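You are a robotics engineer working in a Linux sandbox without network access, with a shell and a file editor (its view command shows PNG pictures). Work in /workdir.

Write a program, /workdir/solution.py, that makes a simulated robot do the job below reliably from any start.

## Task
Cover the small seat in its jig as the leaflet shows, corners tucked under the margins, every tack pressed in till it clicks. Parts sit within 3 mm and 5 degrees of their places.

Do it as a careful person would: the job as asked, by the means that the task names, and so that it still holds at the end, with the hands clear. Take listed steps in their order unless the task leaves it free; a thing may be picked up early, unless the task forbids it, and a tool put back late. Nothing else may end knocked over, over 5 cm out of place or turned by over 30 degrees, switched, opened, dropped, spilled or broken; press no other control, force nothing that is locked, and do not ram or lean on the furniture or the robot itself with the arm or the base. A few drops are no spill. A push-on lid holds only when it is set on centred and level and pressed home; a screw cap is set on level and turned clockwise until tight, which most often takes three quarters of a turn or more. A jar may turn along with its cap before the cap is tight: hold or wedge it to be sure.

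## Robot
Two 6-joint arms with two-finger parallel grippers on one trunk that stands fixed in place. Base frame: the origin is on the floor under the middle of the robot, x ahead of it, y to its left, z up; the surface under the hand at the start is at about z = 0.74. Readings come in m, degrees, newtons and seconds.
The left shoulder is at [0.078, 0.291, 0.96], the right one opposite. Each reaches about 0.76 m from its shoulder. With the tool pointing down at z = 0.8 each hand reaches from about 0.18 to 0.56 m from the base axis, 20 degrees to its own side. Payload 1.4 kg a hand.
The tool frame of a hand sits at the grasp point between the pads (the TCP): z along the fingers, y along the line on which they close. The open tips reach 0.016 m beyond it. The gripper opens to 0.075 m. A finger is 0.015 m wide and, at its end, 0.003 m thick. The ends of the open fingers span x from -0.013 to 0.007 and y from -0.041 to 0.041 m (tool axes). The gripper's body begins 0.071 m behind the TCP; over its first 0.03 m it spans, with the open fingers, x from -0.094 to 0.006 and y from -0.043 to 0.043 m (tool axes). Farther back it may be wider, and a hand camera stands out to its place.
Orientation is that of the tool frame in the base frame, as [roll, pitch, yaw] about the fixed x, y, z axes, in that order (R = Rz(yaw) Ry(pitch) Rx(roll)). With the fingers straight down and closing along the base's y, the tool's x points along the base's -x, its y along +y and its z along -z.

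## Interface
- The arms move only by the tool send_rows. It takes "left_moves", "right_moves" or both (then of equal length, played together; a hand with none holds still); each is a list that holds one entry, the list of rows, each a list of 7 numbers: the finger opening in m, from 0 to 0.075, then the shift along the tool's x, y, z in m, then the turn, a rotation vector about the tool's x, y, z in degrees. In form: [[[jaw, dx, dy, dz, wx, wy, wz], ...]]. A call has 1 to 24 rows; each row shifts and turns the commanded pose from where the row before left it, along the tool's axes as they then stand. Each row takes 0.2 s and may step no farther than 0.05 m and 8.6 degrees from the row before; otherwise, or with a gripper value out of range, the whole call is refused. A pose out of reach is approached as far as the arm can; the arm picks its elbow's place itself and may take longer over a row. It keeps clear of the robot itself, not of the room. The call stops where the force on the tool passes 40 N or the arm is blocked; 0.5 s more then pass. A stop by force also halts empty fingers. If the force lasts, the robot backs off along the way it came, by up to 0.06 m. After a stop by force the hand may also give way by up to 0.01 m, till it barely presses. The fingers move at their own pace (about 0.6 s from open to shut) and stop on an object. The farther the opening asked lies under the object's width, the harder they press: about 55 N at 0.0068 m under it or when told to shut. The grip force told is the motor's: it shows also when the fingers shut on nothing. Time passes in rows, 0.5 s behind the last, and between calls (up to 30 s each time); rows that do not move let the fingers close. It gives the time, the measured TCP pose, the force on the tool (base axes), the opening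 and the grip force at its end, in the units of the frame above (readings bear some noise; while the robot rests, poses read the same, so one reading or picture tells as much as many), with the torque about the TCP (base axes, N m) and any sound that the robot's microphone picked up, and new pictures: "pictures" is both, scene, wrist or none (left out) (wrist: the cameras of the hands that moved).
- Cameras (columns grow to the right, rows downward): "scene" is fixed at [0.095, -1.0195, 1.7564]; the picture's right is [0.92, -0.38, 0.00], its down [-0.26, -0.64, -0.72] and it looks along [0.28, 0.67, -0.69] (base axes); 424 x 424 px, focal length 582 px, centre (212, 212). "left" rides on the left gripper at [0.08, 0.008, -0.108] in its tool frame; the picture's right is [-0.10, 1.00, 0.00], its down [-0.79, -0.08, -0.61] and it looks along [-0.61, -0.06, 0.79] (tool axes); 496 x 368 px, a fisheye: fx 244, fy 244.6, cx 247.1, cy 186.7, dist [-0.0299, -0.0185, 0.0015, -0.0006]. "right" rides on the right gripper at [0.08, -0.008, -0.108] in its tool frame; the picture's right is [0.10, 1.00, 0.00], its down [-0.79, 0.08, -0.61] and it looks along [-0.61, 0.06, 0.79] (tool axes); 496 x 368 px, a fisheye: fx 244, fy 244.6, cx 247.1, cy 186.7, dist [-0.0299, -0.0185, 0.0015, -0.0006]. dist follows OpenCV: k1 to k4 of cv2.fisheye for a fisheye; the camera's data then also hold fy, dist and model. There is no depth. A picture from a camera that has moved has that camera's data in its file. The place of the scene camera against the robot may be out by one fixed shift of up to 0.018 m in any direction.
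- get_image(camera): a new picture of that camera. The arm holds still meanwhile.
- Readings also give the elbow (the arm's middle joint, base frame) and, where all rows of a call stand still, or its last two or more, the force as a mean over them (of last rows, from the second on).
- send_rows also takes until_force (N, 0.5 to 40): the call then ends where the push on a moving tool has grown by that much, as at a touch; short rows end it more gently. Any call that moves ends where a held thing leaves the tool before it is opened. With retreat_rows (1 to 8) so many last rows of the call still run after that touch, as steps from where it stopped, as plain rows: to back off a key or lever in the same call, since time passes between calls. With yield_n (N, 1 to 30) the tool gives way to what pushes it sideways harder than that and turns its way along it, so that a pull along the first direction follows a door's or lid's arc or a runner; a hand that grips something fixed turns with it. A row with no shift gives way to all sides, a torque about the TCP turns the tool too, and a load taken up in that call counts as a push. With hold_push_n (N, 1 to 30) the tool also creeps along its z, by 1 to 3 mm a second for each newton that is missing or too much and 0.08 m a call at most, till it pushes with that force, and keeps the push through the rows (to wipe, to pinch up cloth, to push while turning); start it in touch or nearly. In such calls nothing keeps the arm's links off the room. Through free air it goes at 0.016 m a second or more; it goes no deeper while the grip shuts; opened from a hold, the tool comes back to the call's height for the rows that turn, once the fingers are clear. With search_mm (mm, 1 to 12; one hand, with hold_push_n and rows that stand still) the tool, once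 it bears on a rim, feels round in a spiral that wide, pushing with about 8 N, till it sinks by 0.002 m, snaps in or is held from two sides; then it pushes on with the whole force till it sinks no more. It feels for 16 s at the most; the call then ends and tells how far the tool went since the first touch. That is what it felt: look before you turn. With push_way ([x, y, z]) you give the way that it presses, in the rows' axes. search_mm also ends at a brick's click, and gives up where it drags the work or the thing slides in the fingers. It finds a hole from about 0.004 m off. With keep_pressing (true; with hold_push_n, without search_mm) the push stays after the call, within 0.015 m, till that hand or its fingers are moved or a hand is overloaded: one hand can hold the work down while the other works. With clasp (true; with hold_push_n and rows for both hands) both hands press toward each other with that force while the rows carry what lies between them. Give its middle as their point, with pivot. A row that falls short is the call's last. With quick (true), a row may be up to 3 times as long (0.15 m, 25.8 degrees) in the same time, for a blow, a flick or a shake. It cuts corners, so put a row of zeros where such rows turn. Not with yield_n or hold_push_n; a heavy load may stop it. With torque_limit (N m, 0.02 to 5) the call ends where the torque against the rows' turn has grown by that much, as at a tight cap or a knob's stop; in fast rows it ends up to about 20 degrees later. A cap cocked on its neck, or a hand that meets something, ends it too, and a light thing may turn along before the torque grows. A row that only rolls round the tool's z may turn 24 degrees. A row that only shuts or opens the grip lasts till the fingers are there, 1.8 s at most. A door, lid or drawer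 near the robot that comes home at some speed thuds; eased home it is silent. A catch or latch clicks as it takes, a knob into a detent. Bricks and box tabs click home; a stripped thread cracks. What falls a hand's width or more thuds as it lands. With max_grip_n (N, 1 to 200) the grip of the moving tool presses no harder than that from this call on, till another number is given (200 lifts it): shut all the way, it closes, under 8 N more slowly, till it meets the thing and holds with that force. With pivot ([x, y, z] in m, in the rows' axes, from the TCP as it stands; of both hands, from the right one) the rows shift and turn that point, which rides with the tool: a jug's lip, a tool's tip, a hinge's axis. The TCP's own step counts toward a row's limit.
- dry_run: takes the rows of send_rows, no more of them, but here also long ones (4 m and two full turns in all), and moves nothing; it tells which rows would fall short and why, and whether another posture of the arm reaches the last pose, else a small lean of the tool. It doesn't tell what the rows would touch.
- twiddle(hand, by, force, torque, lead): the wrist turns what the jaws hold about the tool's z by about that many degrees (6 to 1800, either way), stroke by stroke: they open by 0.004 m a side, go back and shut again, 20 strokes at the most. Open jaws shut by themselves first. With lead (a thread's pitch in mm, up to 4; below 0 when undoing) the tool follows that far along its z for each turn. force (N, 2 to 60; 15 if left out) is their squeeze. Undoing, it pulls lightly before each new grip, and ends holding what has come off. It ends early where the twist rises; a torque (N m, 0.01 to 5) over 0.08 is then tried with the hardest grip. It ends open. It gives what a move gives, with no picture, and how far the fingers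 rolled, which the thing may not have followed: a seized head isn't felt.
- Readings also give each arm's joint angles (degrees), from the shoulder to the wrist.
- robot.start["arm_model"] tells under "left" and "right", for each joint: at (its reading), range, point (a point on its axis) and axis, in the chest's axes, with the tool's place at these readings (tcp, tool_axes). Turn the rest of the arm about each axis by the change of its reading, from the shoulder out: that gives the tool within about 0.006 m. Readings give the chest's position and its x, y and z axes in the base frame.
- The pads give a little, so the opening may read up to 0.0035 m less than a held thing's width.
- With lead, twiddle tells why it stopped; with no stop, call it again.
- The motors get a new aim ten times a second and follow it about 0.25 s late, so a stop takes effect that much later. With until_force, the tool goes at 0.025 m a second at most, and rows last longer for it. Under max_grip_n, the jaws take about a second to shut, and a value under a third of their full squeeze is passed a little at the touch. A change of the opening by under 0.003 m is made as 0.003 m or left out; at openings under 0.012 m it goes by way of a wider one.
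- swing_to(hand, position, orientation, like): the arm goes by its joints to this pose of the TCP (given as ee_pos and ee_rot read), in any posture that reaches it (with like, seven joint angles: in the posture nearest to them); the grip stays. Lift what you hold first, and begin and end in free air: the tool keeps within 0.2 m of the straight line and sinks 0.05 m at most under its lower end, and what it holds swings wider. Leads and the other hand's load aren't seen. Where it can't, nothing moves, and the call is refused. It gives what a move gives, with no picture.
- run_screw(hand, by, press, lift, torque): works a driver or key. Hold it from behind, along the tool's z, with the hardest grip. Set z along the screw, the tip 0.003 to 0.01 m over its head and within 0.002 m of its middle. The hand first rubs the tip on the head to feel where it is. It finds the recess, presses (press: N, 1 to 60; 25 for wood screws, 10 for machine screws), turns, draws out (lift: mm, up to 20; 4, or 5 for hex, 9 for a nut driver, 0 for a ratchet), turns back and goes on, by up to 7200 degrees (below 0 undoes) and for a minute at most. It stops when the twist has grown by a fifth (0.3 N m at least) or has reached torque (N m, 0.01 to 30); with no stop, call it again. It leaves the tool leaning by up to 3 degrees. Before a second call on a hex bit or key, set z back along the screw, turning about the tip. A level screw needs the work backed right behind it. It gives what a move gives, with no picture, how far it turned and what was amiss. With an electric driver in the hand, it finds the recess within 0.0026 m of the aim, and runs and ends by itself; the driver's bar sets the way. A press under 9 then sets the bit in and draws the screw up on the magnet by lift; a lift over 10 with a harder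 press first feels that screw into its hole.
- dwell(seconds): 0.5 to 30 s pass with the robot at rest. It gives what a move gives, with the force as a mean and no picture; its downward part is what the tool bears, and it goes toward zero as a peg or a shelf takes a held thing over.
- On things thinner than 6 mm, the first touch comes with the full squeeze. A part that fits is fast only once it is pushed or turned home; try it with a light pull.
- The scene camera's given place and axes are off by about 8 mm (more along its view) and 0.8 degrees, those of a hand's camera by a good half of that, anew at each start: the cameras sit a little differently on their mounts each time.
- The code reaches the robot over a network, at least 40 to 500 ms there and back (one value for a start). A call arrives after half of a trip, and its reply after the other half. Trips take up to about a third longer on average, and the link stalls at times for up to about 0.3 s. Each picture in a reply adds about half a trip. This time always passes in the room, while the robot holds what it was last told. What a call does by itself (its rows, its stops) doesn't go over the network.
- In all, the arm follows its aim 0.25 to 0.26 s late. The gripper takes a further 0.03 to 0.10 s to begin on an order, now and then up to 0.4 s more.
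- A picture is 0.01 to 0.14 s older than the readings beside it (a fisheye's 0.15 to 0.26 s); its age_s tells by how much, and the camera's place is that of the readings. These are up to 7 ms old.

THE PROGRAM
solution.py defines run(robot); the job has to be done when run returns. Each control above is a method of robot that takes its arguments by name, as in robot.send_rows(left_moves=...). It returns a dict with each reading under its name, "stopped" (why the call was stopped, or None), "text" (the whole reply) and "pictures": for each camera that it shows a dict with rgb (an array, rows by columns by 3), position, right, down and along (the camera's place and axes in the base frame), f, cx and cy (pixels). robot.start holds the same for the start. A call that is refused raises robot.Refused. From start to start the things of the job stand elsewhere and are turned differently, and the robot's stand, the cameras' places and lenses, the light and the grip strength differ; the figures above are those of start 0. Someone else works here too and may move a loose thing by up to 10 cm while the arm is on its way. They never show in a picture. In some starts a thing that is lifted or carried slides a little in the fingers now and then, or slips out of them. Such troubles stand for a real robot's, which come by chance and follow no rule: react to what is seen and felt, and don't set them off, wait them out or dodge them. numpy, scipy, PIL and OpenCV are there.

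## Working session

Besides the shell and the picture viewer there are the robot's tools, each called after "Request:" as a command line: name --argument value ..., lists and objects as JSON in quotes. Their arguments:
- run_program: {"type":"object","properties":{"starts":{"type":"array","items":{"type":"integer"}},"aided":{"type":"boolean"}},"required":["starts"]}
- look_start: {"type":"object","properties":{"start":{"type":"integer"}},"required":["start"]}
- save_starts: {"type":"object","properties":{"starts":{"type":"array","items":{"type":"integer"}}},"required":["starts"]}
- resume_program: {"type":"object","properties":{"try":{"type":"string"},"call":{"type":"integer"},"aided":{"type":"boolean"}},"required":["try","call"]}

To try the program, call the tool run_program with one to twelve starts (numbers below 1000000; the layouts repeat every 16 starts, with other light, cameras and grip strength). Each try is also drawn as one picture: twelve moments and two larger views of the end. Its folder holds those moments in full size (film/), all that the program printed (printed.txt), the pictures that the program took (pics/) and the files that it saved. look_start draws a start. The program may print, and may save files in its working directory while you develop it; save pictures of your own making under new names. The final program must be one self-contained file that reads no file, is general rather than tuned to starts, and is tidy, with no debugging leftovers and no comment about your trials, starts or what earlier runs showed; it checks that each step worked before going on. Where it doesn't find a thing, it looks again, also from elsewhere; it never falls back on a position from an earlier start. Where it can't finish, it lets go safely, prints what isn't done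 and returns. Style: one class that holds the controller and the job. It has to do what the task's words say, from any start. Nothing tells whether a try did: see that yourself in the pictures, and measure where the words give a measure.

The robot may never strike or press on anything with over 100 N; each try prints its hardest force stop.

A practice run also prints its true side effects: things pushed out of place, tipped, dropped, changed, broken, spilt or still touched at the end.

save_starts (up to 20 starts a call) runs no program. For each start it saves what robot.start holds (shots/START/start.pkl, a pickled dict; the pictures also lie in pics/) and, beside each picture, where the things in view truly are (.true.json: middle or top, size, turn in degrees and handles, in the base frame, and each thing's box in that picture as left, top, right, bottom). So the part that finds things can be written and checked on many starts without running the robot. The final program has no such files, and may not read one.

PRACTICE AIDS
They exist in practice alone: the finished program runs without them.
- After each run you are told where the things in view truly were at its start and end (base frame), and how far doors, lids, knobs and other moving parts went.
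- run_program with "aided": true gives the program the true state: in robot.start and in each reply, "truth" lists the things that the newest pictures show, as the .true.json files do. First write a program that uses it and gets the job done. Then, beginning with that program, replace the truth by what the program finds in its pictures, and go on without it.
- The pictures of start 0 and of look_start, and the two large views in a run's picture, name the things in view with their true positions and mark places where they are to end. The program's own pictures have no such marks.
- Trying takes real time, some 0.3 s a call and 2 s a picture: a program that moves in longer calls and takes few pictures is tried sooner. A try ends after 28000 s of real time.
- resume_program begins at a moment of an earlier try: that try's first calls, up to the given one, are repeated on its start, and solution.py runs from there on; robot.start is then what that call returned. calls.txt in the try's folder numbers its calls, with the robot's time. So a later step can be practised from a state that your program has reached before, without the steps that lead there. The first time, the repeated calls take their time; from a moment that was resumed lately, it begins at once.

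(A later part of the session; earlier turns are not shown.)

```bash
cd /workdir && sed -n 800,1160p core.py
```

```text
        """The tack at a pixel that best explains a picture: lying, upside down or standing in a rack."""
        best = Bag(score=0.)
        grounds = (RIM,) if self.ground_under(on_level(view, pixel, RIM)) == RIM else (0., TABLE, RACK_HOLES[0, 2])
        for ground in grounds if like is None else (like.ground,):
            start = on_level(view, pixel, ground + 0.006)
            if like is None and ground not in [self.ground_under(start + np.r_[0.007 * way, 0]) for way in CIRCLE[::4]]:
                continue
            patch = self.patch(view, start)
            if patch.seen < 0.3:
                continue

            def place(poses):
                rise = np.radians(poses[:, 3])
                height = ground + HEAD_RADIUS * np.abs(np.cos(rise)) + HEAD_HALF * np.abs(np.sin(rise))
                heads = start + np.c_[poses[:, :2], 0 * rise] + np.outer((height - start[2]) / patch.ray[2], patch.ray)
                return heads, tack_axis(poses[:, 2], poses[:, 3])

            kinds = [[(0, 0, yaw, 0) for yaw in range(0, 360, 15)], [(0, 0, 0, 90)]]
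            if like is not None:
                kinds = [[(0, 0, bearing(like.axis), np.degrees(np.arcsin(like.axis[2])).round())]]
            elif np.linalg.norm(RACK_HOLES[:, :2] - start[:2], axis=1).min() < 0.006 and ground == RACK_HOLES[0, 2]:
                kinds = [[(0, 0, 0, -90)]]
            for poses in kinds:
                poses = np.array(poses, float)
                pose = poses[tack_match(patch, *place(poses)).argmax()]
                steps = np.diag([0.002, 0.002, 10, 10])[:2 if abs(pose[3]) > 80 else 3]
                for _ in range(16):
                    poses = pose + np.vstack([0 * pose, steps, -steps])
                    if len(steps) > 2 and like is None:
                        poses[:, 3] = self.pin_rise(*place(poses), ground)
                    scores = tack_match(patch, *place(poses))
                    pose, steps = poses[scores.argmax()], steps * (0.5 if scores.argmax() == 0 else 1)
                    if steps[0, 0] < 0.0001:
                        break
                head, axis = (values[0] for values in place(pose[None]))
                tack = Bag(head=head, axis=axis, ground=ground, score=scores.max() + 0.1 * (pose[3] < -80), tries=0)
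                if axis[2] > -0.9 and like is None:
                    tack.score -= 100 * self.misfit(tack)
                if tack.score > best.score:
                    best = tack
        return best

    def pin_rise(self, heads, axes, ground):
        """By how many degrees the pins of lying tacks have to slope up to clear the mat's edge."""
        level = unit(axes * [1, 1, 0])
        along = np.arange(0.006, PIN_END, 0.001)
        points = heads[:, None] + along[:, None] * level[:, None]
        over = (points[..., 0] > MAT_FRONT) & (np.abs(points[..., 1]) < MAT_SIDE)
        return np.degrees((over * np.arctan2(PIN_RADIUS - ground - HEAD_RADIUS, along)).max(1)).clip(0, 40) * (ground < 0)

    def misfit(self, tack):
        """How far a tack's head would be sunk into something, or would hang in the air."""
        across = unit(np.cross(tack.axis, [0.001, 0, 1]))
        rim = tack.head + HEAD_RADIUS * CIRCLE @ np.array([across, np.cross(tack.axis, across)])
        rim = np.vstack([rim + side * HEAD_HALF * tack.axis for side in (1, -1)])
        gap = box_gaps(rim, np.array(self.fixtures + [self.boxes['seat']])).min()
        return max(abs(gap) - 0.0015, 0)

    # ---------------------------------------------------------------- keeping clear

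    def obstacles(self):
        front, top = self.heading.T[0] @ ([0.175, 0, 0] - self.origin), 0.852 - self.origin[2]
        heads = [bounds([hole + (TACK_TOP - HEAD_RADIUS) * UP], HEAD_RADIUS)
                 for hole, state in zip(PLY_HOLES, self.holes) if state != 'empty']
        return np.array(self.fixtures + list(self.boxes.values()) + heads + [(-1, front, -1, 1, top - 0.055, top)])

    def clearance(self, pos, rot, jaw, ground=None, prey=None):
        """The least gap between the hand at a pose and anything else.

        A ground that the hand is meant to graze counts less, and so does the tack that it is after, which gives way.
        """
        balls, boxes = HAND if jaw is None else hand_balls(jaw), self.obstacles()
        points = pos + balls[:, :3] @ rot.T
        if ground is not None:
            boxes[np.abs(boxes[:, 5] - ground) < 0.0025, 5] -= 0.003
        gaps = box_gaps(points, boxes).min(1)
        for tack in self.tacks:
            if pos[2] < 0.1 and np.linalg.norm(tack.head - pos) < 0.2:
                gaps = np.minimum(gaps, tack_gaps(points, tack) + 0.001 * (tack is prey))
        return (gaps - balls[:, 3]).min()

    def reaches(self, arm, pos, rot, rise=0.025):
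        """Whether the arm gets to a pose and to one above it with some joint travel to spare."""
        for lift in {0, rise}:
            goal = self.posture(arm, pos + lift * UP, rot) if self.stretch(arm, pos + lift * UP, rot) < 0.52 else None
            if goal is None or min((goal.q - arm.low).min(), (arm.high - goal.q).min()) < 0.03:
                return False
        return True

    def stretch(self, arm, pos, rot):
        """How far the wrist would be from the shoulder at a pose."""
        wrist = self.origin + self.heading @ (pos - rot @ [0.044, 0, 0.1665]) - arm.points[0]
        out, fingers = unit(wrist * [1, 1, 0]), self.heading @ rot[:, 2]
        return np.linalg.norm(wrist - 0.074 * unit(out * (fingers @ out) + UP * fingers[2]) - 0.02 * out - 0.041 * UP)

    def above(self, arm, pos, rot, rise):
        """A place over a pose, drawn back as far as the arm needs, or None."""
        places = (pos + [-back, 0, rise] for back in (0, 0.004, 0.01, 0.02, 0.04))
        return next((place for place in places if self.reaches(arm, place, rot, 0)), None)

    def nearest_arms(self, point):
        return sorted(self.arms.values(), key=lambda arm: np.linalg.norm(self.origin + self.heading @ point - arm.points[0]))

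    def radial(self, arm, point):
        """The bearing of a point from the arm's foot."""
        return bearing(point - self.heading.T @ (arm.points[0] - self.origin))

    def vantage(self, arm, point, distance, side):
        """A free pose from which the hand's camera looks down on a point, or None."""
        for pitch, farther in ((-5, 0), (-5, 0.03), (10, 0.02), (10, 0.06), (25, 0.06), (25, 0.1), (35, 0.13)):
            for turned in (0, 30, -30, 60, -60, 90, -90):
                rot = attitude(self.radial(arm, point) + side + turned, pitch)
                pos = point - rot @ (arm.camera_pos + (distance + farther) * np.array([-0.33, 0, 0.944]))
                if self.clearance(pos, rot, 0.06) > 0.012 and self.reaches(arm, pos, rot, 0):
                    return pos, rot
        return None

    # ---------------------------------------------------------------- moving

    def send(self, arm, rows, rest=0, **options):
        """Play rows and then so many still ones, 24 to a call."""
        rows = rows + [[float(arm.jaw)] + [0.] * 6] * rest
        for i in range(0, len(rows), 24):
            try:
                self.take(self.robot.send_rows(**{arm.side + '_moves': [rows[i:i + 24]]}, **options))
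            except self.robot.Refused as refusal:
                arm.aim = arm.now.pos, arm.now.rot
                raise Trouble(f'a move was refused ({refusal})') from refusal
            if self.reply['stopped']:
                arm.aim = arm.now.pos, arm.now.rot
                break
        return self.reply

    def rows_to(self, arm, pos, rot, step):
        """Rows that take the arm's aim straight to a pose as the readings give it."""
        here, axes = arm.aim
        twist = rotvec(axes.T @ rot)
        count = int(max(np.linalg.norm(pos - here) / step, np.degrees(np.linalg.norm(twist)) / 8.4)) + 1
        rows = []
        for _ in range(count):
            rows.append([float(v) for v in (arm.jaw, *(axes.T @ (pos - here) / count), *np.degrees(twist / count))])
            axes = axes @ turn(twist / count)
        arm.aim = pos, rot
        return rows

    def move(self, arm, *poses, step=0.03, **options):
        """Go through poses of the jig's frame in straight lines."""
        goals = [self.goal(arm, pos, rot) for pos, rot in poses]
        return self.send(arm, [row for goal in goals for row in self.rows_to(arm, goal.pos, goal.rot, step)], **options)

    def nudge(self, arm, shift, spin=(0, 0, 0), step=0.01, **options):
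        """Shift and turn the aim by so much in the jig's frame."""
        pos, rot = arm.aim
        return self.send(arm, self.rows_to(arm, pos + self.heading @ shift, turn(self.heading @ spin) @ rot, step),
                         **options)

    def lag(self, arm):
        """How far the tool is from its aim, in the jig's axes."""
        return self.heading.T @ (arm.now.pos - arm.aim[0])

    def resync(self, arm):
        """In free air the tool follows its aim; where it is far off, the robot has cut the aim short."""
        off = np.linalg.norm(self.lag(arm)) > 0.012 or np.linalg.norm(rotvec(arm.aim[1].T @ arm.now.rot)) > 0.05
        if off:
            arm.aim = arm.now.pos, arm.now.rot
        return off

    def ease(self, arm, shift, spin, rows=2, swirl=0., **options):
        """Shift and turn the aim with a dying quiver, which keeps the joints from sticking; maybe circling on the way."""
        pos, rot = arm.aim
        quivering = []
        for k in range(1, rows + 8):
            share, size = min(k / rows, 1), min((rows + 7 - k) / 8, 1)
            circle = swirl * np.array([np.cos(k * 1.3), np.sin(k * 1.3), 0]) * (k < rows)
            quivering += self.rows_to(arm, pos + share * shift + circle,
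                                      turn(share * spin) @ rot @ turn((-1) ** k * size * QUIVER), 0.045)
        return self.send(arm, quivering, **options)

    def steer(self, arm, pos, rot, gain=1., **options):
        """Ease the aim on by as much as the tool is off a pose, which makes up for a load's sag."""
        goal = self.goal(arm, pos, rot)
        return self.ease(arm, gain * (goal.pos - arm.now.pos), gain * rotvec(goal.rot @ arm.now.rot.T), **options)

    def close_in(self, arm, pos, rot, within=0.0008, rows=2):
        """Steer till the tool is at a pose; the height matters least."""
        for attempt in range(4):
            blocked = self.reply['stopped'] or self.lag(arm)[2] > 0.006
            if blocked or np.linalg.norm((pos - self.tool(arm)[0]) * [1, 1, 0.3]) < within:
                break
            self.steer(arm, pos, rot, gain=0.7 if attempt else 1, rows=2 if attempt else rows)

    def settle(self, arm, pos, rot, within=0.0007, rows=2):
        """Go to a near pose in free air and take out what the soft joints leave over."""
        goal = self.goal(arm, pos, rot)
        self.ease(arm, goal.pos - arm.aim[0], rotvec(goal.rot @ arm.aim[1].T), rows)
        self.close_in(arm, pos, rot, within)
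        if np.linalg.norm((pos - self.tool(arm)[0]) * [1, 1, 0.5]) > 0.004:
            raise Trouble(f'the {arm.side} hand doesn\'t get to its place')

    def raised(self, arm, pos, rot, level):
        """Joint angles for a pose lifted to a level, drawn in if it is out of reach there."""
        inward = unit((self.heading.T @ (arm.points[0] - self.origin) - pos) * [1, 1, 0])
        for back in (0, 0.02, 0.05, -0.03, -0.06):
            goal = self.posture(arm, np.r_[pos[:2], max(pos[2], level)] + back * inward, rot)
            if goal is not None:
                return goal.q
        return None

    def route(self, arm, pos, rot, goal):
        """Joint angles from here to a goal, by way of the lowest level at which the hand stays clear."""
        here, axes = self.tool(arm)
        offset = self.heading @ here + self.origin - arm.now.pos, self.heading @ pos + self.origin - goal.pos
        twist = (rotvec(self.heading @ axes @ arm.now.rot.T), rotvec(self.heading @ rot @ goal.rot.T))
        best = (-np.inf, None)
        for level in (-1, 0.06, 0.09, 0.125, 0.16, 0.21):
            stops = [arm.now.q, goal.q]
            if level > 0:
                if level < min(here[2], pos[2]):
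                    continue
                stops[1:1] = [self.raised(arm, p, r, level) for p, r in ((here, axes), (pos, rot)) if p[2] < level]
                if any(q is None for q in stops):
                    continue
            legs = [np.linspace(a, b, int(np.abs((b - a) * [2, 2, 1.5, 1, 1, 1]).max() / 0.13) + 2)[1:]
                    for a, b in zip(stops, stops[1:])]
            way = np.vstack([arm.now.q] + legs)
            gaps, places = [], []
            for share, q in zip(np.linspace(0, 1, len(way)), way):
                p, r = forward(arm, q)[:2]
                p = self.heading.T @ (p + (1 - share) * offset[0] + share * offset[1] - self.origin)
                r = self.heading.T @ turn((1 - share) * twist[0] + share * twist[1]) @ r
                gaps.append(self.clearance(p, r, arm.jaw if arm.held is None else arm.width))
                places.append(p)
            gone = np.r_[0, np.cumsum(np.linalg.norm(np.diff(places, axis=0), axis=1))]
            wanted = np.minimum(0.7 * gaps[0] + 0.2 * gone, 0.7 * gaps[-1] + 0.2 * (gone[-1] - gone))
            spare = (gaps - np.minimum(wanted, 0.025 + 0.01 * (arm.held is not None)))[1:-1].min(initial=1)
            if spare > best[0] and min(gaps[1:]) > min(0, gaps[0]):
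                best = (spare, legs)
                if spare > -0.001:
                    break
        if best[1] is None:
            raise Trouble(f'the {arm.side} hand has no clear way')
        return best[1]

    def travel(self, arm, pos, rot, jaw=None):
        """Go to a pose in free air, by the joints and over whatever is in the way."""
        self.resync(arm)
        goal = self.goal(arm, pos, rot)
        arm.jaw = arm.jaw if jaw is None else jaw
        rows = [[float(arm.jaw)] + [0.] * 6] * (3 if arm.held is None and arm.jaw < arm.width - 0.005 else 0)
        for leg in self.route(arm, pos, rot, goal):
            for q in leg:
                rows += self.rows_to(arm, *forward(arm, q)[:2], 0.048)
            rows.append([float(arm.jaw)] + [0.] * 6)
        self.send(arm, rows, rest=1)
        if self.resync(arm) or self.reply['stopped']:
            raise Trouble(f'the {arm.side} arm was stopped on its way')
        return self.reply

    def grip(self, arm, jaw, force=None, **options):
        arm.jaw = jaw
        if force is not None:
            options['max_grip_n'] = force
        self.send(arm, [], rest=1 if force is None else 4, **options)
        return arm.width

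    def picture(self, arm):
        """A picture from the hand's camera, taken once the arm is at rest."""
        for _ in range(3):
            before = arm.now.q
            self.send(arm, [], rest=1, pictures='wrist')
            if np.abs(arm.now.q - before).max() < np.radians(0.25):
                break
        return self.make_view(arm, self.reply['pictures'][arm.side])

    # ---------------------------------------------------------------- finding the jig

    def park(self, arm):
        side = 1 if arm.side == 'left' else -1
        self.travel(arm, self.heading.T @ ([0.27, side * 0.53, 1.0] - self.origin), self.heading.T @ attitude(side * 45, 15))

    def use(self, arm):
        """One arm works at a time; the other waits at its side."""
        if self.active is not None and self.active is not arm:
            self.park(self.active)
        self.active = arm

    def find_rack(self, arm):
        """Look for the arm's own rack; returns the picture, the marks of its holes and its middle in the base frame."""
        side, holes = (1, RACK_HOLES[:5]) if arm.side == 'left' else (-1, RACK_HOLES[5:])
        for x, y, z in ((0.38, 0.3, 0.97), (0.38, 0.2, 0.97), (0.38, 0.42, 0.97), (0.3, 0.3, 0.95), (0.44, 0.3, 0.94)):
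            self.travel(arm, np.array([x, side * y, z]) - self.origin, attitude(), jaw=0.075)
            view = self.picture(arm)
            pixels = wood_holes(view.rgb)
            seen = on_level(view, pixels, holes[0, 2])
            for inner in (holes, holes[[0, 1, 2, 4]], holes[[0, 1, 3, 4]], holes[[0, 2, 3, 4]]):
                _, pairs, _, _ = match_pattern(inner[:, :2], seen[:, :2], np.arange(-30, 31, 2), 0.35, 0.006)
                if len(pairs) == len(inner):
                    middle = np.mean([seen[k] - inner[i] + holes[2] for i, k in pairs], 0)
                    return view, [(None, inner[i], pixels[k], 0.15) for i, k in pairs], middle + self.origin
        raise Trouble(f'the {arm.side} rack of the jig is nowhere to be seen')

    def find_jig(self):
        """Set the jig's frame by its two racks."""
        left, right = self.arms.values()
        first, second = (left, right) if left.now.pos[1] > -right.now.pos[1] else (right, left)
        self.park(second)
        found = {}
        for arm in (first, second):
            found[arm.side] = self.find_rack(arm)
            self.park(arm)
        self.heading = about_z(bearing(found['left'][2] - found['right'][2]) - 90)
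        self.origin = (found['left'][2] + found['right'][2]) / 2 - self.heading @ RACK_HOLES.mean(0)
        self.boxes, self.fixtures = {'seat': (-0.112, 0.112, -0.137, 0.137, -1, 0.046)}, FIXTURES + BATTENS
        for view, marks, _ in found.values():
            self.learn(view, marks)
        for flap in self.corners + self.margins:
            self.set_flap(flap, -35, 2)
        for slab in (self.foam, self.ply):
            self.boxes[slab.name] = bounds(slab.home + SLAB_CORNERS, 0)

    def survey(self):
        """Show each hand's camera the jig from many sides, which tells the arm's errors."""
        for slab, side, arm in ((self.ply, -1, self.arms['right']), (self.foam, 1, self.arms['left'])):
            self.use(arm)
            for x, y, z, yaw, pitch in SURVEY:
                try:
                    self.travel(arm, np.array([x, side * y, z]), attitude(side * yaw, pitch), jaw=0.075)
                except Trouble:
                    continue
                view = self.picture(arm)
                if slab.part is None:
                    self.spot_slab(view, slab, slab.home)
                self.learn(view, self.find_marks(view))
        feet = [self.heading.T @ (arm.points[0] - self.origin) + self.fit[arm.params][BASE] for arm in self.arms.values()]
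        self.heading = about_z(90 - bearing(feet[0] - feet[1]))
        self.origin = np.mean([arm.points[0] for arm in self.arms.values()], 0) - self.heading @ np.mean(feet, 0)
        for _ in range(4):
            self.refit(self.sightings)

    # ---------------------------------------------------------------- the foam and the ply

    def spot_slab(self, view, slab, around):
        """Seek a slab's two finger holes in a picture and give the slab a fresh pose by them."""
        best = Bag(score=1.1, ends=None)
        for z in {slab.home[2], slab.seated, slab.seated + 0.025, slab.seated + 0.05}:
            places, scores = ring_map(view, np.r_[around[:2], z], np.eye(3)[:2], FINGER_HOLE_RADIUS, 0.15, slab.name)
            first = places[scores.argmax()]
            scores = scores * (np.abs(np.linalg.norm(places - first, axis=1) - 0.058) < 0.007)
            rough = np.array([first, places[scores.argmax()]])
            for lean in LEANS if scores.max() > 0.5 else ():
                tilt = turn(np.radians(lean))
                rays, middle = rough - view.pos, rough.mean(0) - view.pos
                ends, shares = zip(*(ring_middle(view, view.pos + ray * (middle @ tilt[:, 2]) / (ray @ tilt[:, 2]),
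                                                 tilt.T[:2], FINGER_HOLE_RADIUS) for ray in rays))
                scale = 0.058 / (np.linalg.norm(ends[0] - ends[1]) + 1e-6)
                score = scores.max() + np.mean(shares) - abs(scale - 1) - 0.01 * np.linalg.norm(lean)
                if score > best.score:
                    best = Bag(score=score, ends=view.pos + scale * (ends - view.pos), tilt=tilt)
        if best.ends is None:
            return False
        middle, rot = best.ends.mean(0), about_z(bearing(best.ends[0] - best.ends[1]) % 180 - 90)
```

```bash
cd /workdir && sed -n 1160,1500p core.py
```

```text
        middle, rot = best.ends.mean(0), about_z(bearing(best.ends[0] - best.ends[1]) % 180 - 90)
        on_battens = on_level(view, project(view, middle), slab.home[2])
        if np.linalg.norm(on_battens - slab.home) < 0.03 and abs(middle[2] - slab.home[2]) < 0.04:
            self.set_slab(slab, on_battens, rot, [0.015, 0.015, 0.0003, 0.002, 0.002, 0.06])
        else:
            self.set_slab(slab, middle, best.tilt @ rot, [0.02, 0.02, 0.02, 0.03, 0.03, 0.06])
        return True

    def find_slab(self, slab, around):
        """Look for a slab where it should be, and then all along its way to the seat."""
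        slab.part = None
        for place in [around, around + [-0.07, 0, 0]] + [slab.home * [0, share, 1] for share in (0, 0.5, 1, 1.3, -0.4)]:
            for arm in self.nearest_arms(place):
                pose = self.slab_vantage(arm, place)
                if pose is not None:
                    self.use(arm)
                    self.travel(arm, *pose, jaw=0.075)
                    view = self.picture(arm)
                    found = self.spot_slab(view, slab, place)
                    self.learn(view, self.find_marks(view))
                    if found:
                        return
                    break
        raise Trouble(f'the {slab.name} is nowhere to be seen')

    def look_at(self, place):
        """Look down on a place from well above, with the working arm if it can; None if neither gets there."""
        for arm in [self.active] + self.nearest_arms(place):
            pose = self.slab_vantage(arm, place)
            if pose is not None:
                self.use(arm)
                self.travel(arm, *pose, jaw=0.075)
                return self.look(arm)
        return None

    def slab_vantage(self, arm, place):
        for pitch, distance in ((5, 0.2), (15, 0.2), (25, 0.22), (35, 0.24)):
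            rot = attitude(self.radial(arm, place), pitch)
            pos = place - rot @ (arm.camera_pos + distance * np.array([-0.3, 0, 0.954]))
            if self.clearance(pos, rot, 0.075) > 0.02 and self.stretch(arm, pos, rot) < 0.5 and self.reaches(arm, pos, rot, 0):
                return pos, rot
        return None

    def slab_pose(self, arm, slab, held, place, least=0., steepest=20):
        """The tool's pose that has a held slab's lowest edge at a place's height, as level as the reach allows."""
        for tilt in np.radians(np.arange(0, steepest + 1, 2)):
            axes = turn([0, -tilt, 0])
            rot = axes @ held.rot.T
            pos = place + max(slab.half[0] * np.sin(tilt), least) * UP + slab.thickness * axes[:, 2] - rot @ held.pos
            if self.stretch(arm, pos, rot) < 0.508:
                return pos, rot
        return None, None

    def plan_carry(self, slab, place, drop):
        """The arm, the slab's pose in its tool's axes and how far the slab is to drop at a place; or None."""
        middle, axes = self.fit[slab.part][:3], turn(self.fit[slab.part][3:])
        ways = [(abs(pitch - 25) / 6 + abs(roll) / 5 + tilt / 3 + more / 0.008 + (arm is not self.active) / 2,
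                 arm.side, pitch, roll, tilt, drop + more)
                for arm in self.arms.values() for pitch in (0, 10, 18, 25, 28, 31, 33)
                for roll in range(-6, 7, 3) for tilt in (0, 4, 8, 10) for more in (0, 0.008)]
        for _, side, pitch, roll, tilt, fall in sorted(ways):
            arm, (offset, rot) = self.arms[side], slab_hold(pitch, roll, slab.depth)
            held = Bag(pos=-rot.T @ offset, rot=rot.T)
            poses = [(middle + axes @ offset, axes @ rot), self.slab_pose(arm, slab, held, place, fall, tilt),
                     self.slab_pose(arm, slab, held, np.r_[place[:2], CARRY], 0, tilt + 8)]
            if all(pos is not None and self.reaches(arm, pos, rot, 0) and self.clearance(pos, rot, None) > 0.002
                   for pos, rot in poses):
                return arm, held, fall
        return None

    def take_slab(self, arm, slab, held):
        """Put the fingertips into a slab's two holes and pinch the web between them."""
        def grasp(rise):
            rot = turn(self.fit[slab.part][3:]) @ held.rot.T
            return self.above(arm, self.fit[slab.part][:3] - rot @ held.pos, rot, rise), rot

        self.travel(arm, *grasp(0.055), jaw=0.075)
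        if sum(mark[0] == slab.part for mark in self.look(arm).marks) < 2:
            raise Trouble(f'the {slab.name} isn\'t where it was')
        arm.jaw = 0.054
        self.settle(arm, *grasp(slab.depth + 0.007), within=0.001, rows=4)
        self.steer(arm, *grasp(0), rows=4)
        if self.tool(arm)[0][2] > grasp(0)[0][2] + 0.005:
            raise Trouble(f'the fingers don\'t go into the {slab.name}\'s holes')
        if not 0.018 < self.grip(arm, 0, slab.squeeze) < 0.05:
            raise Trouble(f'the fingers don\'t get hold of the {slab.name}')

    def check_hold(self, arm, name, least):
        if arm.width < least or self.reply['stopped']:
            raise Trouble(f'the {name} has left the fingers')

    def see_held_slab(self, arm, slab, held):
        """Measure how a slab hangs in the fingers."""
        self.check_hold(arm, slab.name, 0.015)
        view = self.picture(arm)
        pos, rot = view.tool_pos, view.tool_rot
        fit = outline_fit(view, slab, pos + rot @ held.pos, rot @ held.rot)
        self.note(arm, 'held', fit)
        if fit is not None:
            shift, spin = rot.T @ (fit[0] - pos) - held.pos, rotvec(rot.T @ fit[1] @ held.rot.T)
            trust = 1 if np.linalg.norm(shift) > 0.003 else 0.6
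            held.pos, held.rot = held.pos + trust * shift, turn(trust * spin) @ held.rot

    def carry_slab(self, slab):
        """Take a slab by its finger holes and let it down in the seat, or first where the other arm can get at it."""
        for place, drop in ((slab.floor * UP, slab.drop), (slab.halfway, 0.002)):
            plan = self.plan_carry(slab, place, drop)
            if plan is not None:
                break
        else:
            raise Trouble(f'neither arm can carry the {slab.name} from where it lies')
        arm, held, drop = plan
        self.use(arm)
        self.note(arm, 'plan', arm.side, np.degrees(np.arcsin(held.rot[2, :2])), drop, place)
        self.take_slab(arm, slab, held)
        rise = max(CARRY + slab.thickness - self.fit[slab.part][2], 0.02)
        slab.part = None
        self.boxes.pop(slab.name)
        pos, rot = self.tool(arm)
        self.move(arm, *((self.above(arm, pos, rot, up), rot) for up in (0.02, rise)), step=0.015)
        self.see_held_slab(arm, slab, held)

        def over(height, least=0.):
            return self.slab_pose(arm, slab, held, np.r_[place[:2], height], least)

        across = over(CARRY - self.lag(arm)[2] - 0.004)
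        if across[0] is None:
            self.move(arm, (pos + 0.005 * UP, rot), step=0.015)
            raise Trouble(f'the {slab.name} hangs askew')
        self.move(arm, across, step=0.025)
        self.see_held_slab(arm, slab, held)
        self.steer(arm, *over(CARRY - 0.012))
        self.see_held_slab(arm, slab, held)
        self.close_in(arm, *over(RIM + 0.008), rows=6)
        self.check_hold(arm, slab.name, 0.015)
        self.note(arm, 'entry', over(RIM + 0.008)[0])
        self.steer(arm, *over(place[2] - 0.001, drop), rows=12, swirl=0.0008)
        if not drop and not self.reply['stopped']:
            self.ease(arm, self.goal(arm, *over(place[2] - 0.001)).pos - arm.aim[0], np.zeros(3), rows=12, swirl=0.002)
        self.note(arm, 'down')

    def let_go(self, arm, jaw, rise=0.04):
        """Open the fingers and draw the hand up."""
        self.grip(arm, jaw)
        self.draw_up(arm, rise)

    def draw_up(self, arm, rise):
        pos, rot = self.tool(arm)
        if np.linalg.norm(self.lag(arm)) > 0.008:
            self.send(arm, self.rows_to(arm, arm.now.pos, arm.now.rot, 0.012))
        if pos[2] < 0.12:
            place = self.above(arm, pos, rot, rise)
            self.nudge(arm, rise * UP if place is None else place - pos, step=0.012)

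    def seat_slab(self, slab):
        around = slab.home
        for _ in range(8):
            if slab.part is None:
                self.find_slab(slab, around)
            pose = self.fit[slab.part]
            self.note(self.active, 'found', pose)
            if np.abs(pose[:2]).max() < 0.0028 and np.abs(pose[3:]).max() < 0.04 and pose[2] < slab.seated + 0.004:
                self.boxes.pop(slab.name)
                return
            around = pose[:3].copy()
            try:
                self.carry_slab(slab)
            except Trouble as trouble:
                print(f'{trouble}; looking again')
            if slab.part is None:
                around = np.r_[self.tool(self.active)[0][:2], slab.seated]
                for flap in self.corners + self.margins:
                    self.set_flap(flap, -47, 9)
            slab.part = None
            self.let_go(self.active, 0.053)
            self.loosen()
        raise Trouble(f'the {slab.name} doesn\'t sit in the middle of the seat')

    # ---------------------------------------------------------------- the corners and the margins

    def plan_fold(self, flap):
        """The arm, the tool's axes and the way along which the shut fingers sweep a flap in and lay it flat."""
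        ways = []
        for arm in self.arms.values():
            radial = self.radial(arm, flap.pivot)
            for turned, pitch, roll in product(range(-120, 121, 15), (-25, -12, 0, 12, 24, 34, 42, 48, 53), (0, 15, -15)):
                rot = attitude(radial + turned, pitch, roll)
                points = SHUT_FINGERS @ rot.T
                height, ahead = points[:, 2] - points[:, 2].min(), points @ flap.inward
                edge, higher = (np.where(height < limit, ahead, -1).argmax() for limit in (0.009, 0.025))
                overhang = np.degrees(np.arctan((ahead[higher] - ahead[edge]) / 0.016))
                cost = max(overhang, 8) / 12 + abs(turned) / 90 + abs(roll) / 30 + abs(pitch - 12) / 60 + (arm is not self.active) / 2
                ways.append((cost, arm, rot, points[edge], points[height.argmin()], overhang))
        for _, arm, rot, edge, tip, overhang in sorted(ways, key=lambda way: way[0]):
            reach = 0.0315 - 0.002 * (overhang > 30) - 0.001 * min(flap.tries, 2)
            sweep = [(0.047, -60)] + [(reach, angle) for angle in range(-60, 16, 15)]
            for along in (0,) if not len(flap.eyelets) else (0.03, -0.03, flap.half - 0.017, 0.017 - flap.half):
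                hinge = flap.pivot + along * flap.axis
                way = [hinge + radius * turn(np.radians(angle) * flap.axis) @ UP - edge for radius, angle in sweep]
                way += [hinge + inward * flap.inward + up * UP - tip for inward, up in ((0.016, 0.013), (0.022, 0.))]
                way.insert(0, way[0] + 0.03 * UP)
                if (all(self.stretch(arm, pos, rot) < 0.506 for pos in way)
                        and all(self.clearance(pos + 0.002 * UP, rot, 0., RIM) > 0.0028 for pos in way)
                        and all(self.reaches(arm, way[k], rot, 0) for k in (0, 1, -1))):
                    return arm, rot, way
        raise Trouble(f'neither hand can get at the {flap.name}')

    def fold(self, flap):
        """Sweep a flap in from outside and press it down on the ply."""
        box = self.boxes.pop(flap.name, None)
        arm, rot, way = self.plan_fold(flap)
        self.use(arm)
        self.note(arm, 'fold', flap.name, arm.side, np.round(way[1], 3), np.round(rot[:, 2], 2), np.round(rot[:, 0], 2))
        if box is not None:
            self.boxes[flap.name] = box
        self.travel(arm, way[0], rot, jaw=0.)
        self.settle(arm, way[1], rot, within=0.002, rows=4)
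        self.move(arm, *((pos, rot) for pos in way[2:]), step=0.006)
        self.nudge(arm, -0.004 * UP, rest=1)
        self.note(arm, 'pressed', np.round(way[-1], 4))
        self.nudge(arm, 0.03 * UP)
        self.set_flap(flap, 91.3, 1.5)
        self.boxes.pop(flap.name)

    def lies_flat(self, view, flap):
        """Whether a margin's eyelets show flat on the ply, or a corner's linen covers it."""
        if len(flap.eyelets):
            return sum(mark[0] == flap.part for mark in view.marks) >= 2
        pixels = project(view, [flap.pivot + inward * flap.inward + along * flap.axis
                                for inward in (0.018, 0.022, 0.026) for along in (-0.003, 0, 0.003)])
        shares = looks_like('linen', sample(view.rgb, pixels)) * sample(view.free, pixels)
        self.note(self.active, 'corner', flap.name, shares.mean())
        return shares.mean() > 0.7

    def fold_flaps(self, flaps):
        for _ in range(4):
            for flap in flaps:
                try:
                    self.fold(flap)
                except Trouble as trouble:
                    print(f'{trouble}; trying again')
                    self.let_go(self.active, 0.)
                    self.set_flap(flap, 91.3, 1.5)
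                flap.tries += 1
            self.loosen()
            for place in [np.array([0.01, 0, RIM])] + [flap.pivot + 0.02 * flap.inward for flap in flaps]:
                view = self.look_at(place) if flaps else None
                flaps = [flap for flap in flaps if view is None or not self.lies_flat(view, flap)]
            if not flaps:
                return
            for flap in flaps:
                self.set_flap(flap, 0, 45)
                flap.part = None
        raise Trouble(f'the {flaps[0].name} doesn\'t stay down')

    # ---------------------------------------------------------------- tacks

    def grasps(self, tack):
        """Ways to take a tack, each with its merit: across the head, by the pin or end to end."""
        if abs(tack.axis[2]) > 0.85:
            yaws = range(-165, 181, 15)
            ways = list(product(['head'], yaws, [0], [(0.028, 0, 0), (0.022, 0, 0), (0.028, -0.004, 0)]))
            ways += product(['pin'] if tack.axis[2] > 0 else [], yaws, [0.0135], [(0.018, 0, 0)])
        else:
            yaws = bearing(tack.axis) + np.array([0, 180])
            ways = list(product(['head'], yaws, (0, 0.003, -0.003), [(0.028, 0, 0), (0.022, 0, 0), (0.022, 0, 0.002),
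                                                                    (0.022, 0, -0.002), (0.022, 0, 0.003), (0.022, 0, -0.003)]))
            ways += product(['pin'], yaws, (0.012, 0.015, 0.018), [(0.014, 0, 0), (0.009, 0, 0)])
            ways += product(['ends'], yaws + 90, [0.007], [(0.032, ahead, 0) for ahead in (0, 0.003, -0.003)])
        for kind, yaw, along, (jaw, ahead, aside) in ways:
            point = tack.head + along * tack.axis + about_z(yaw) @ [ahead, aside, 0]
            depth = min(0.0045 if kind == 'pin' else 0.006, point[2] - tack.ground - 0.0012)
            for pitch in PITCHES:
                rot = attitude(yaw, pitch)
                pos = point - rot @ [-0.002 + 0.005 * np.sin(np.radians(pitch)), 0, 0.013]
                pos[2] = point[2] - depth + finger_extent(rot, -UP)
                gap = self.clearance(pos, rot, jaw, tack.ground, tack)
                if gap > -0.001:
                    merit = (1000 * min(gap, 0.0035) - {'head': 0, 'pin': 1.2, 'ends': 1.5}[kind] - abs(pitch - 5) / 60
                             - 150 * (abs(along) * (kind == 'head') + abs(ahead)) - 50 * abs(aside) + 20 * jaw)
                    yield Bag(kind=kind, pos=pos, rot=rot, jaw=jaw, yaw=yaw, pitch=pitch, merit=merit, gap=gap)

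    def steep_grasp(self, arm, tack):
        """A grasp from which the hand can go on to hold the tack pin down over the seat, or None."""
        if tack.axis[2] < -0.9:
            grasps = [grasp for grasp in self.grasps(tack) if grasp.pitch > 45]
            grasps.sort(key=lambda grasp: abs(wrap(grasp.yaw - self.radial(arm, tack.head))) / 60 - grasp.merit)
            return next((grasp for grasp in grasps if self.reaches(arm, grasp.pos, grasp.rot)), None)
        if abs(tack.axis[2]) > 0.1 or tack.ground > 0:
            return None
        rot = attitude(bearing(-tack.axis), -STEEP)
        pos = tack.head + tack.axis * (0.0055 - finger_extent(rot, tack.axis))
        pos[2] = tack.ground + 0.0015 + finger_extent(rot, -UP)
        if self.clearance(pos, rot, 0.027, tack.ground) > 0.002 and self.reaches(arm, pos, rot):
            return Bag(kind='head', pos=pos, rot=rot, jaw=0.027)
        return None

    def lay_bys(self, arm, start):
        """Free places on the mat, the handiest first, where a tack would lie right for the arm's steep grasp."""
        spots = [np.array([x, y, HEAD_RADIUS]) for x in (-0.16, -0.18, -0.09) for y in np.arange(-0.39, 0.4, 0.03)]
        spots.sort(key=lambda spot: np.linalg.norm(spot) + 0.5 * np.linalg.norm(spot - start) + 0.1 * (spot[0] < -0.17))
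        for head in spots:
            near = min([np.linalg.norm(tack.head - head) for tack in self.tacks], default=1)
            if near < 0.04 or box_gaps(head[None], self.obstacles()[2:]).min() < 0.022:
                continue
            for yaw in (90, -90, 65, -65, 115, -115, 140, -140, 180):
                if all(self.steep_grasp(arm, Bag(head=head + [shift, 0, 0], axis=tack_axis(yaw + turned, 0), ground=0.))
                       for shift, turned in ((0.005, 7), (-0.005, -7), (0.005, -7), (-0.005, 7))):
                    yield Bag(head=head, axis=tack_axis(yaw, 0), ground=0., tries=0)

    def lay_pose(self, arm, held, place, margin=0.0025):
        """The tool's pose that lays a held tack on its side at a place, or None."""
        for pitch in lay_pitches(held):
            rot = attitude(bearing(place.axis) - bearing(attitude(0, pitch) @ held.axis), pitch)
            pos = place.head - rot @ held.head
            pos[2] = 0.001 + max(tack_extent(rot @ held.axis, -UP) - (rot @ held.head)[2], finger_extent(rot, -UP))
            if self.clearance(pos, rot, 0.034, 0.) > margin and self.reaches(arm, pos, rot):
                return pos, rot
        return None

    def note_tacks(self, view, place):
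        """Renew the list of loose tacks by a picture; it is trusted most round the place that it is aimed at."""
        taken = [self.hole_place(index) for index, state in enumerate(self.holes) if state != 'empty']
        taken += list(self.on_part(self.ply.part, FINGER_HOLES))
        seen = [self.fit_tack(view, pixel) for pixel in self.spot_tacks(view)]
        seen = [tack for tack in seen if tack.score > 0.6 and tack.head[0] < MAT_BACK
                and np.linalg.norm((taken - tack.head)[:, :2], axis=1).min() > 0.018]
        for tack in seen:
            tack.tries = max([old.tries for old in self.tacks + self.phantoms
                              if np.linalg.norm(old.head - tack.head) < 0.018], default=2 * (tack.ground == RIM))
        unseen = [old for old in self.tacks if all(np.linalg.norm(old.head - tack.head) > 0.018 for tack in seen)]
        self.tacks = seen
        for old in unseen:
            if np.linalg.norm((old.head - place)[:2]) > 0.05 or self.patch(view, old.head).seen < 0.8:
                self.tacks.append(old)
            else:
                old.tries += 1
                self.phantoms.append(old)

    def view_ground(self, place, distance, turned=0):
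        """Look down on a place for tacks; returns the picture, or None if neither arm gets there."""
```

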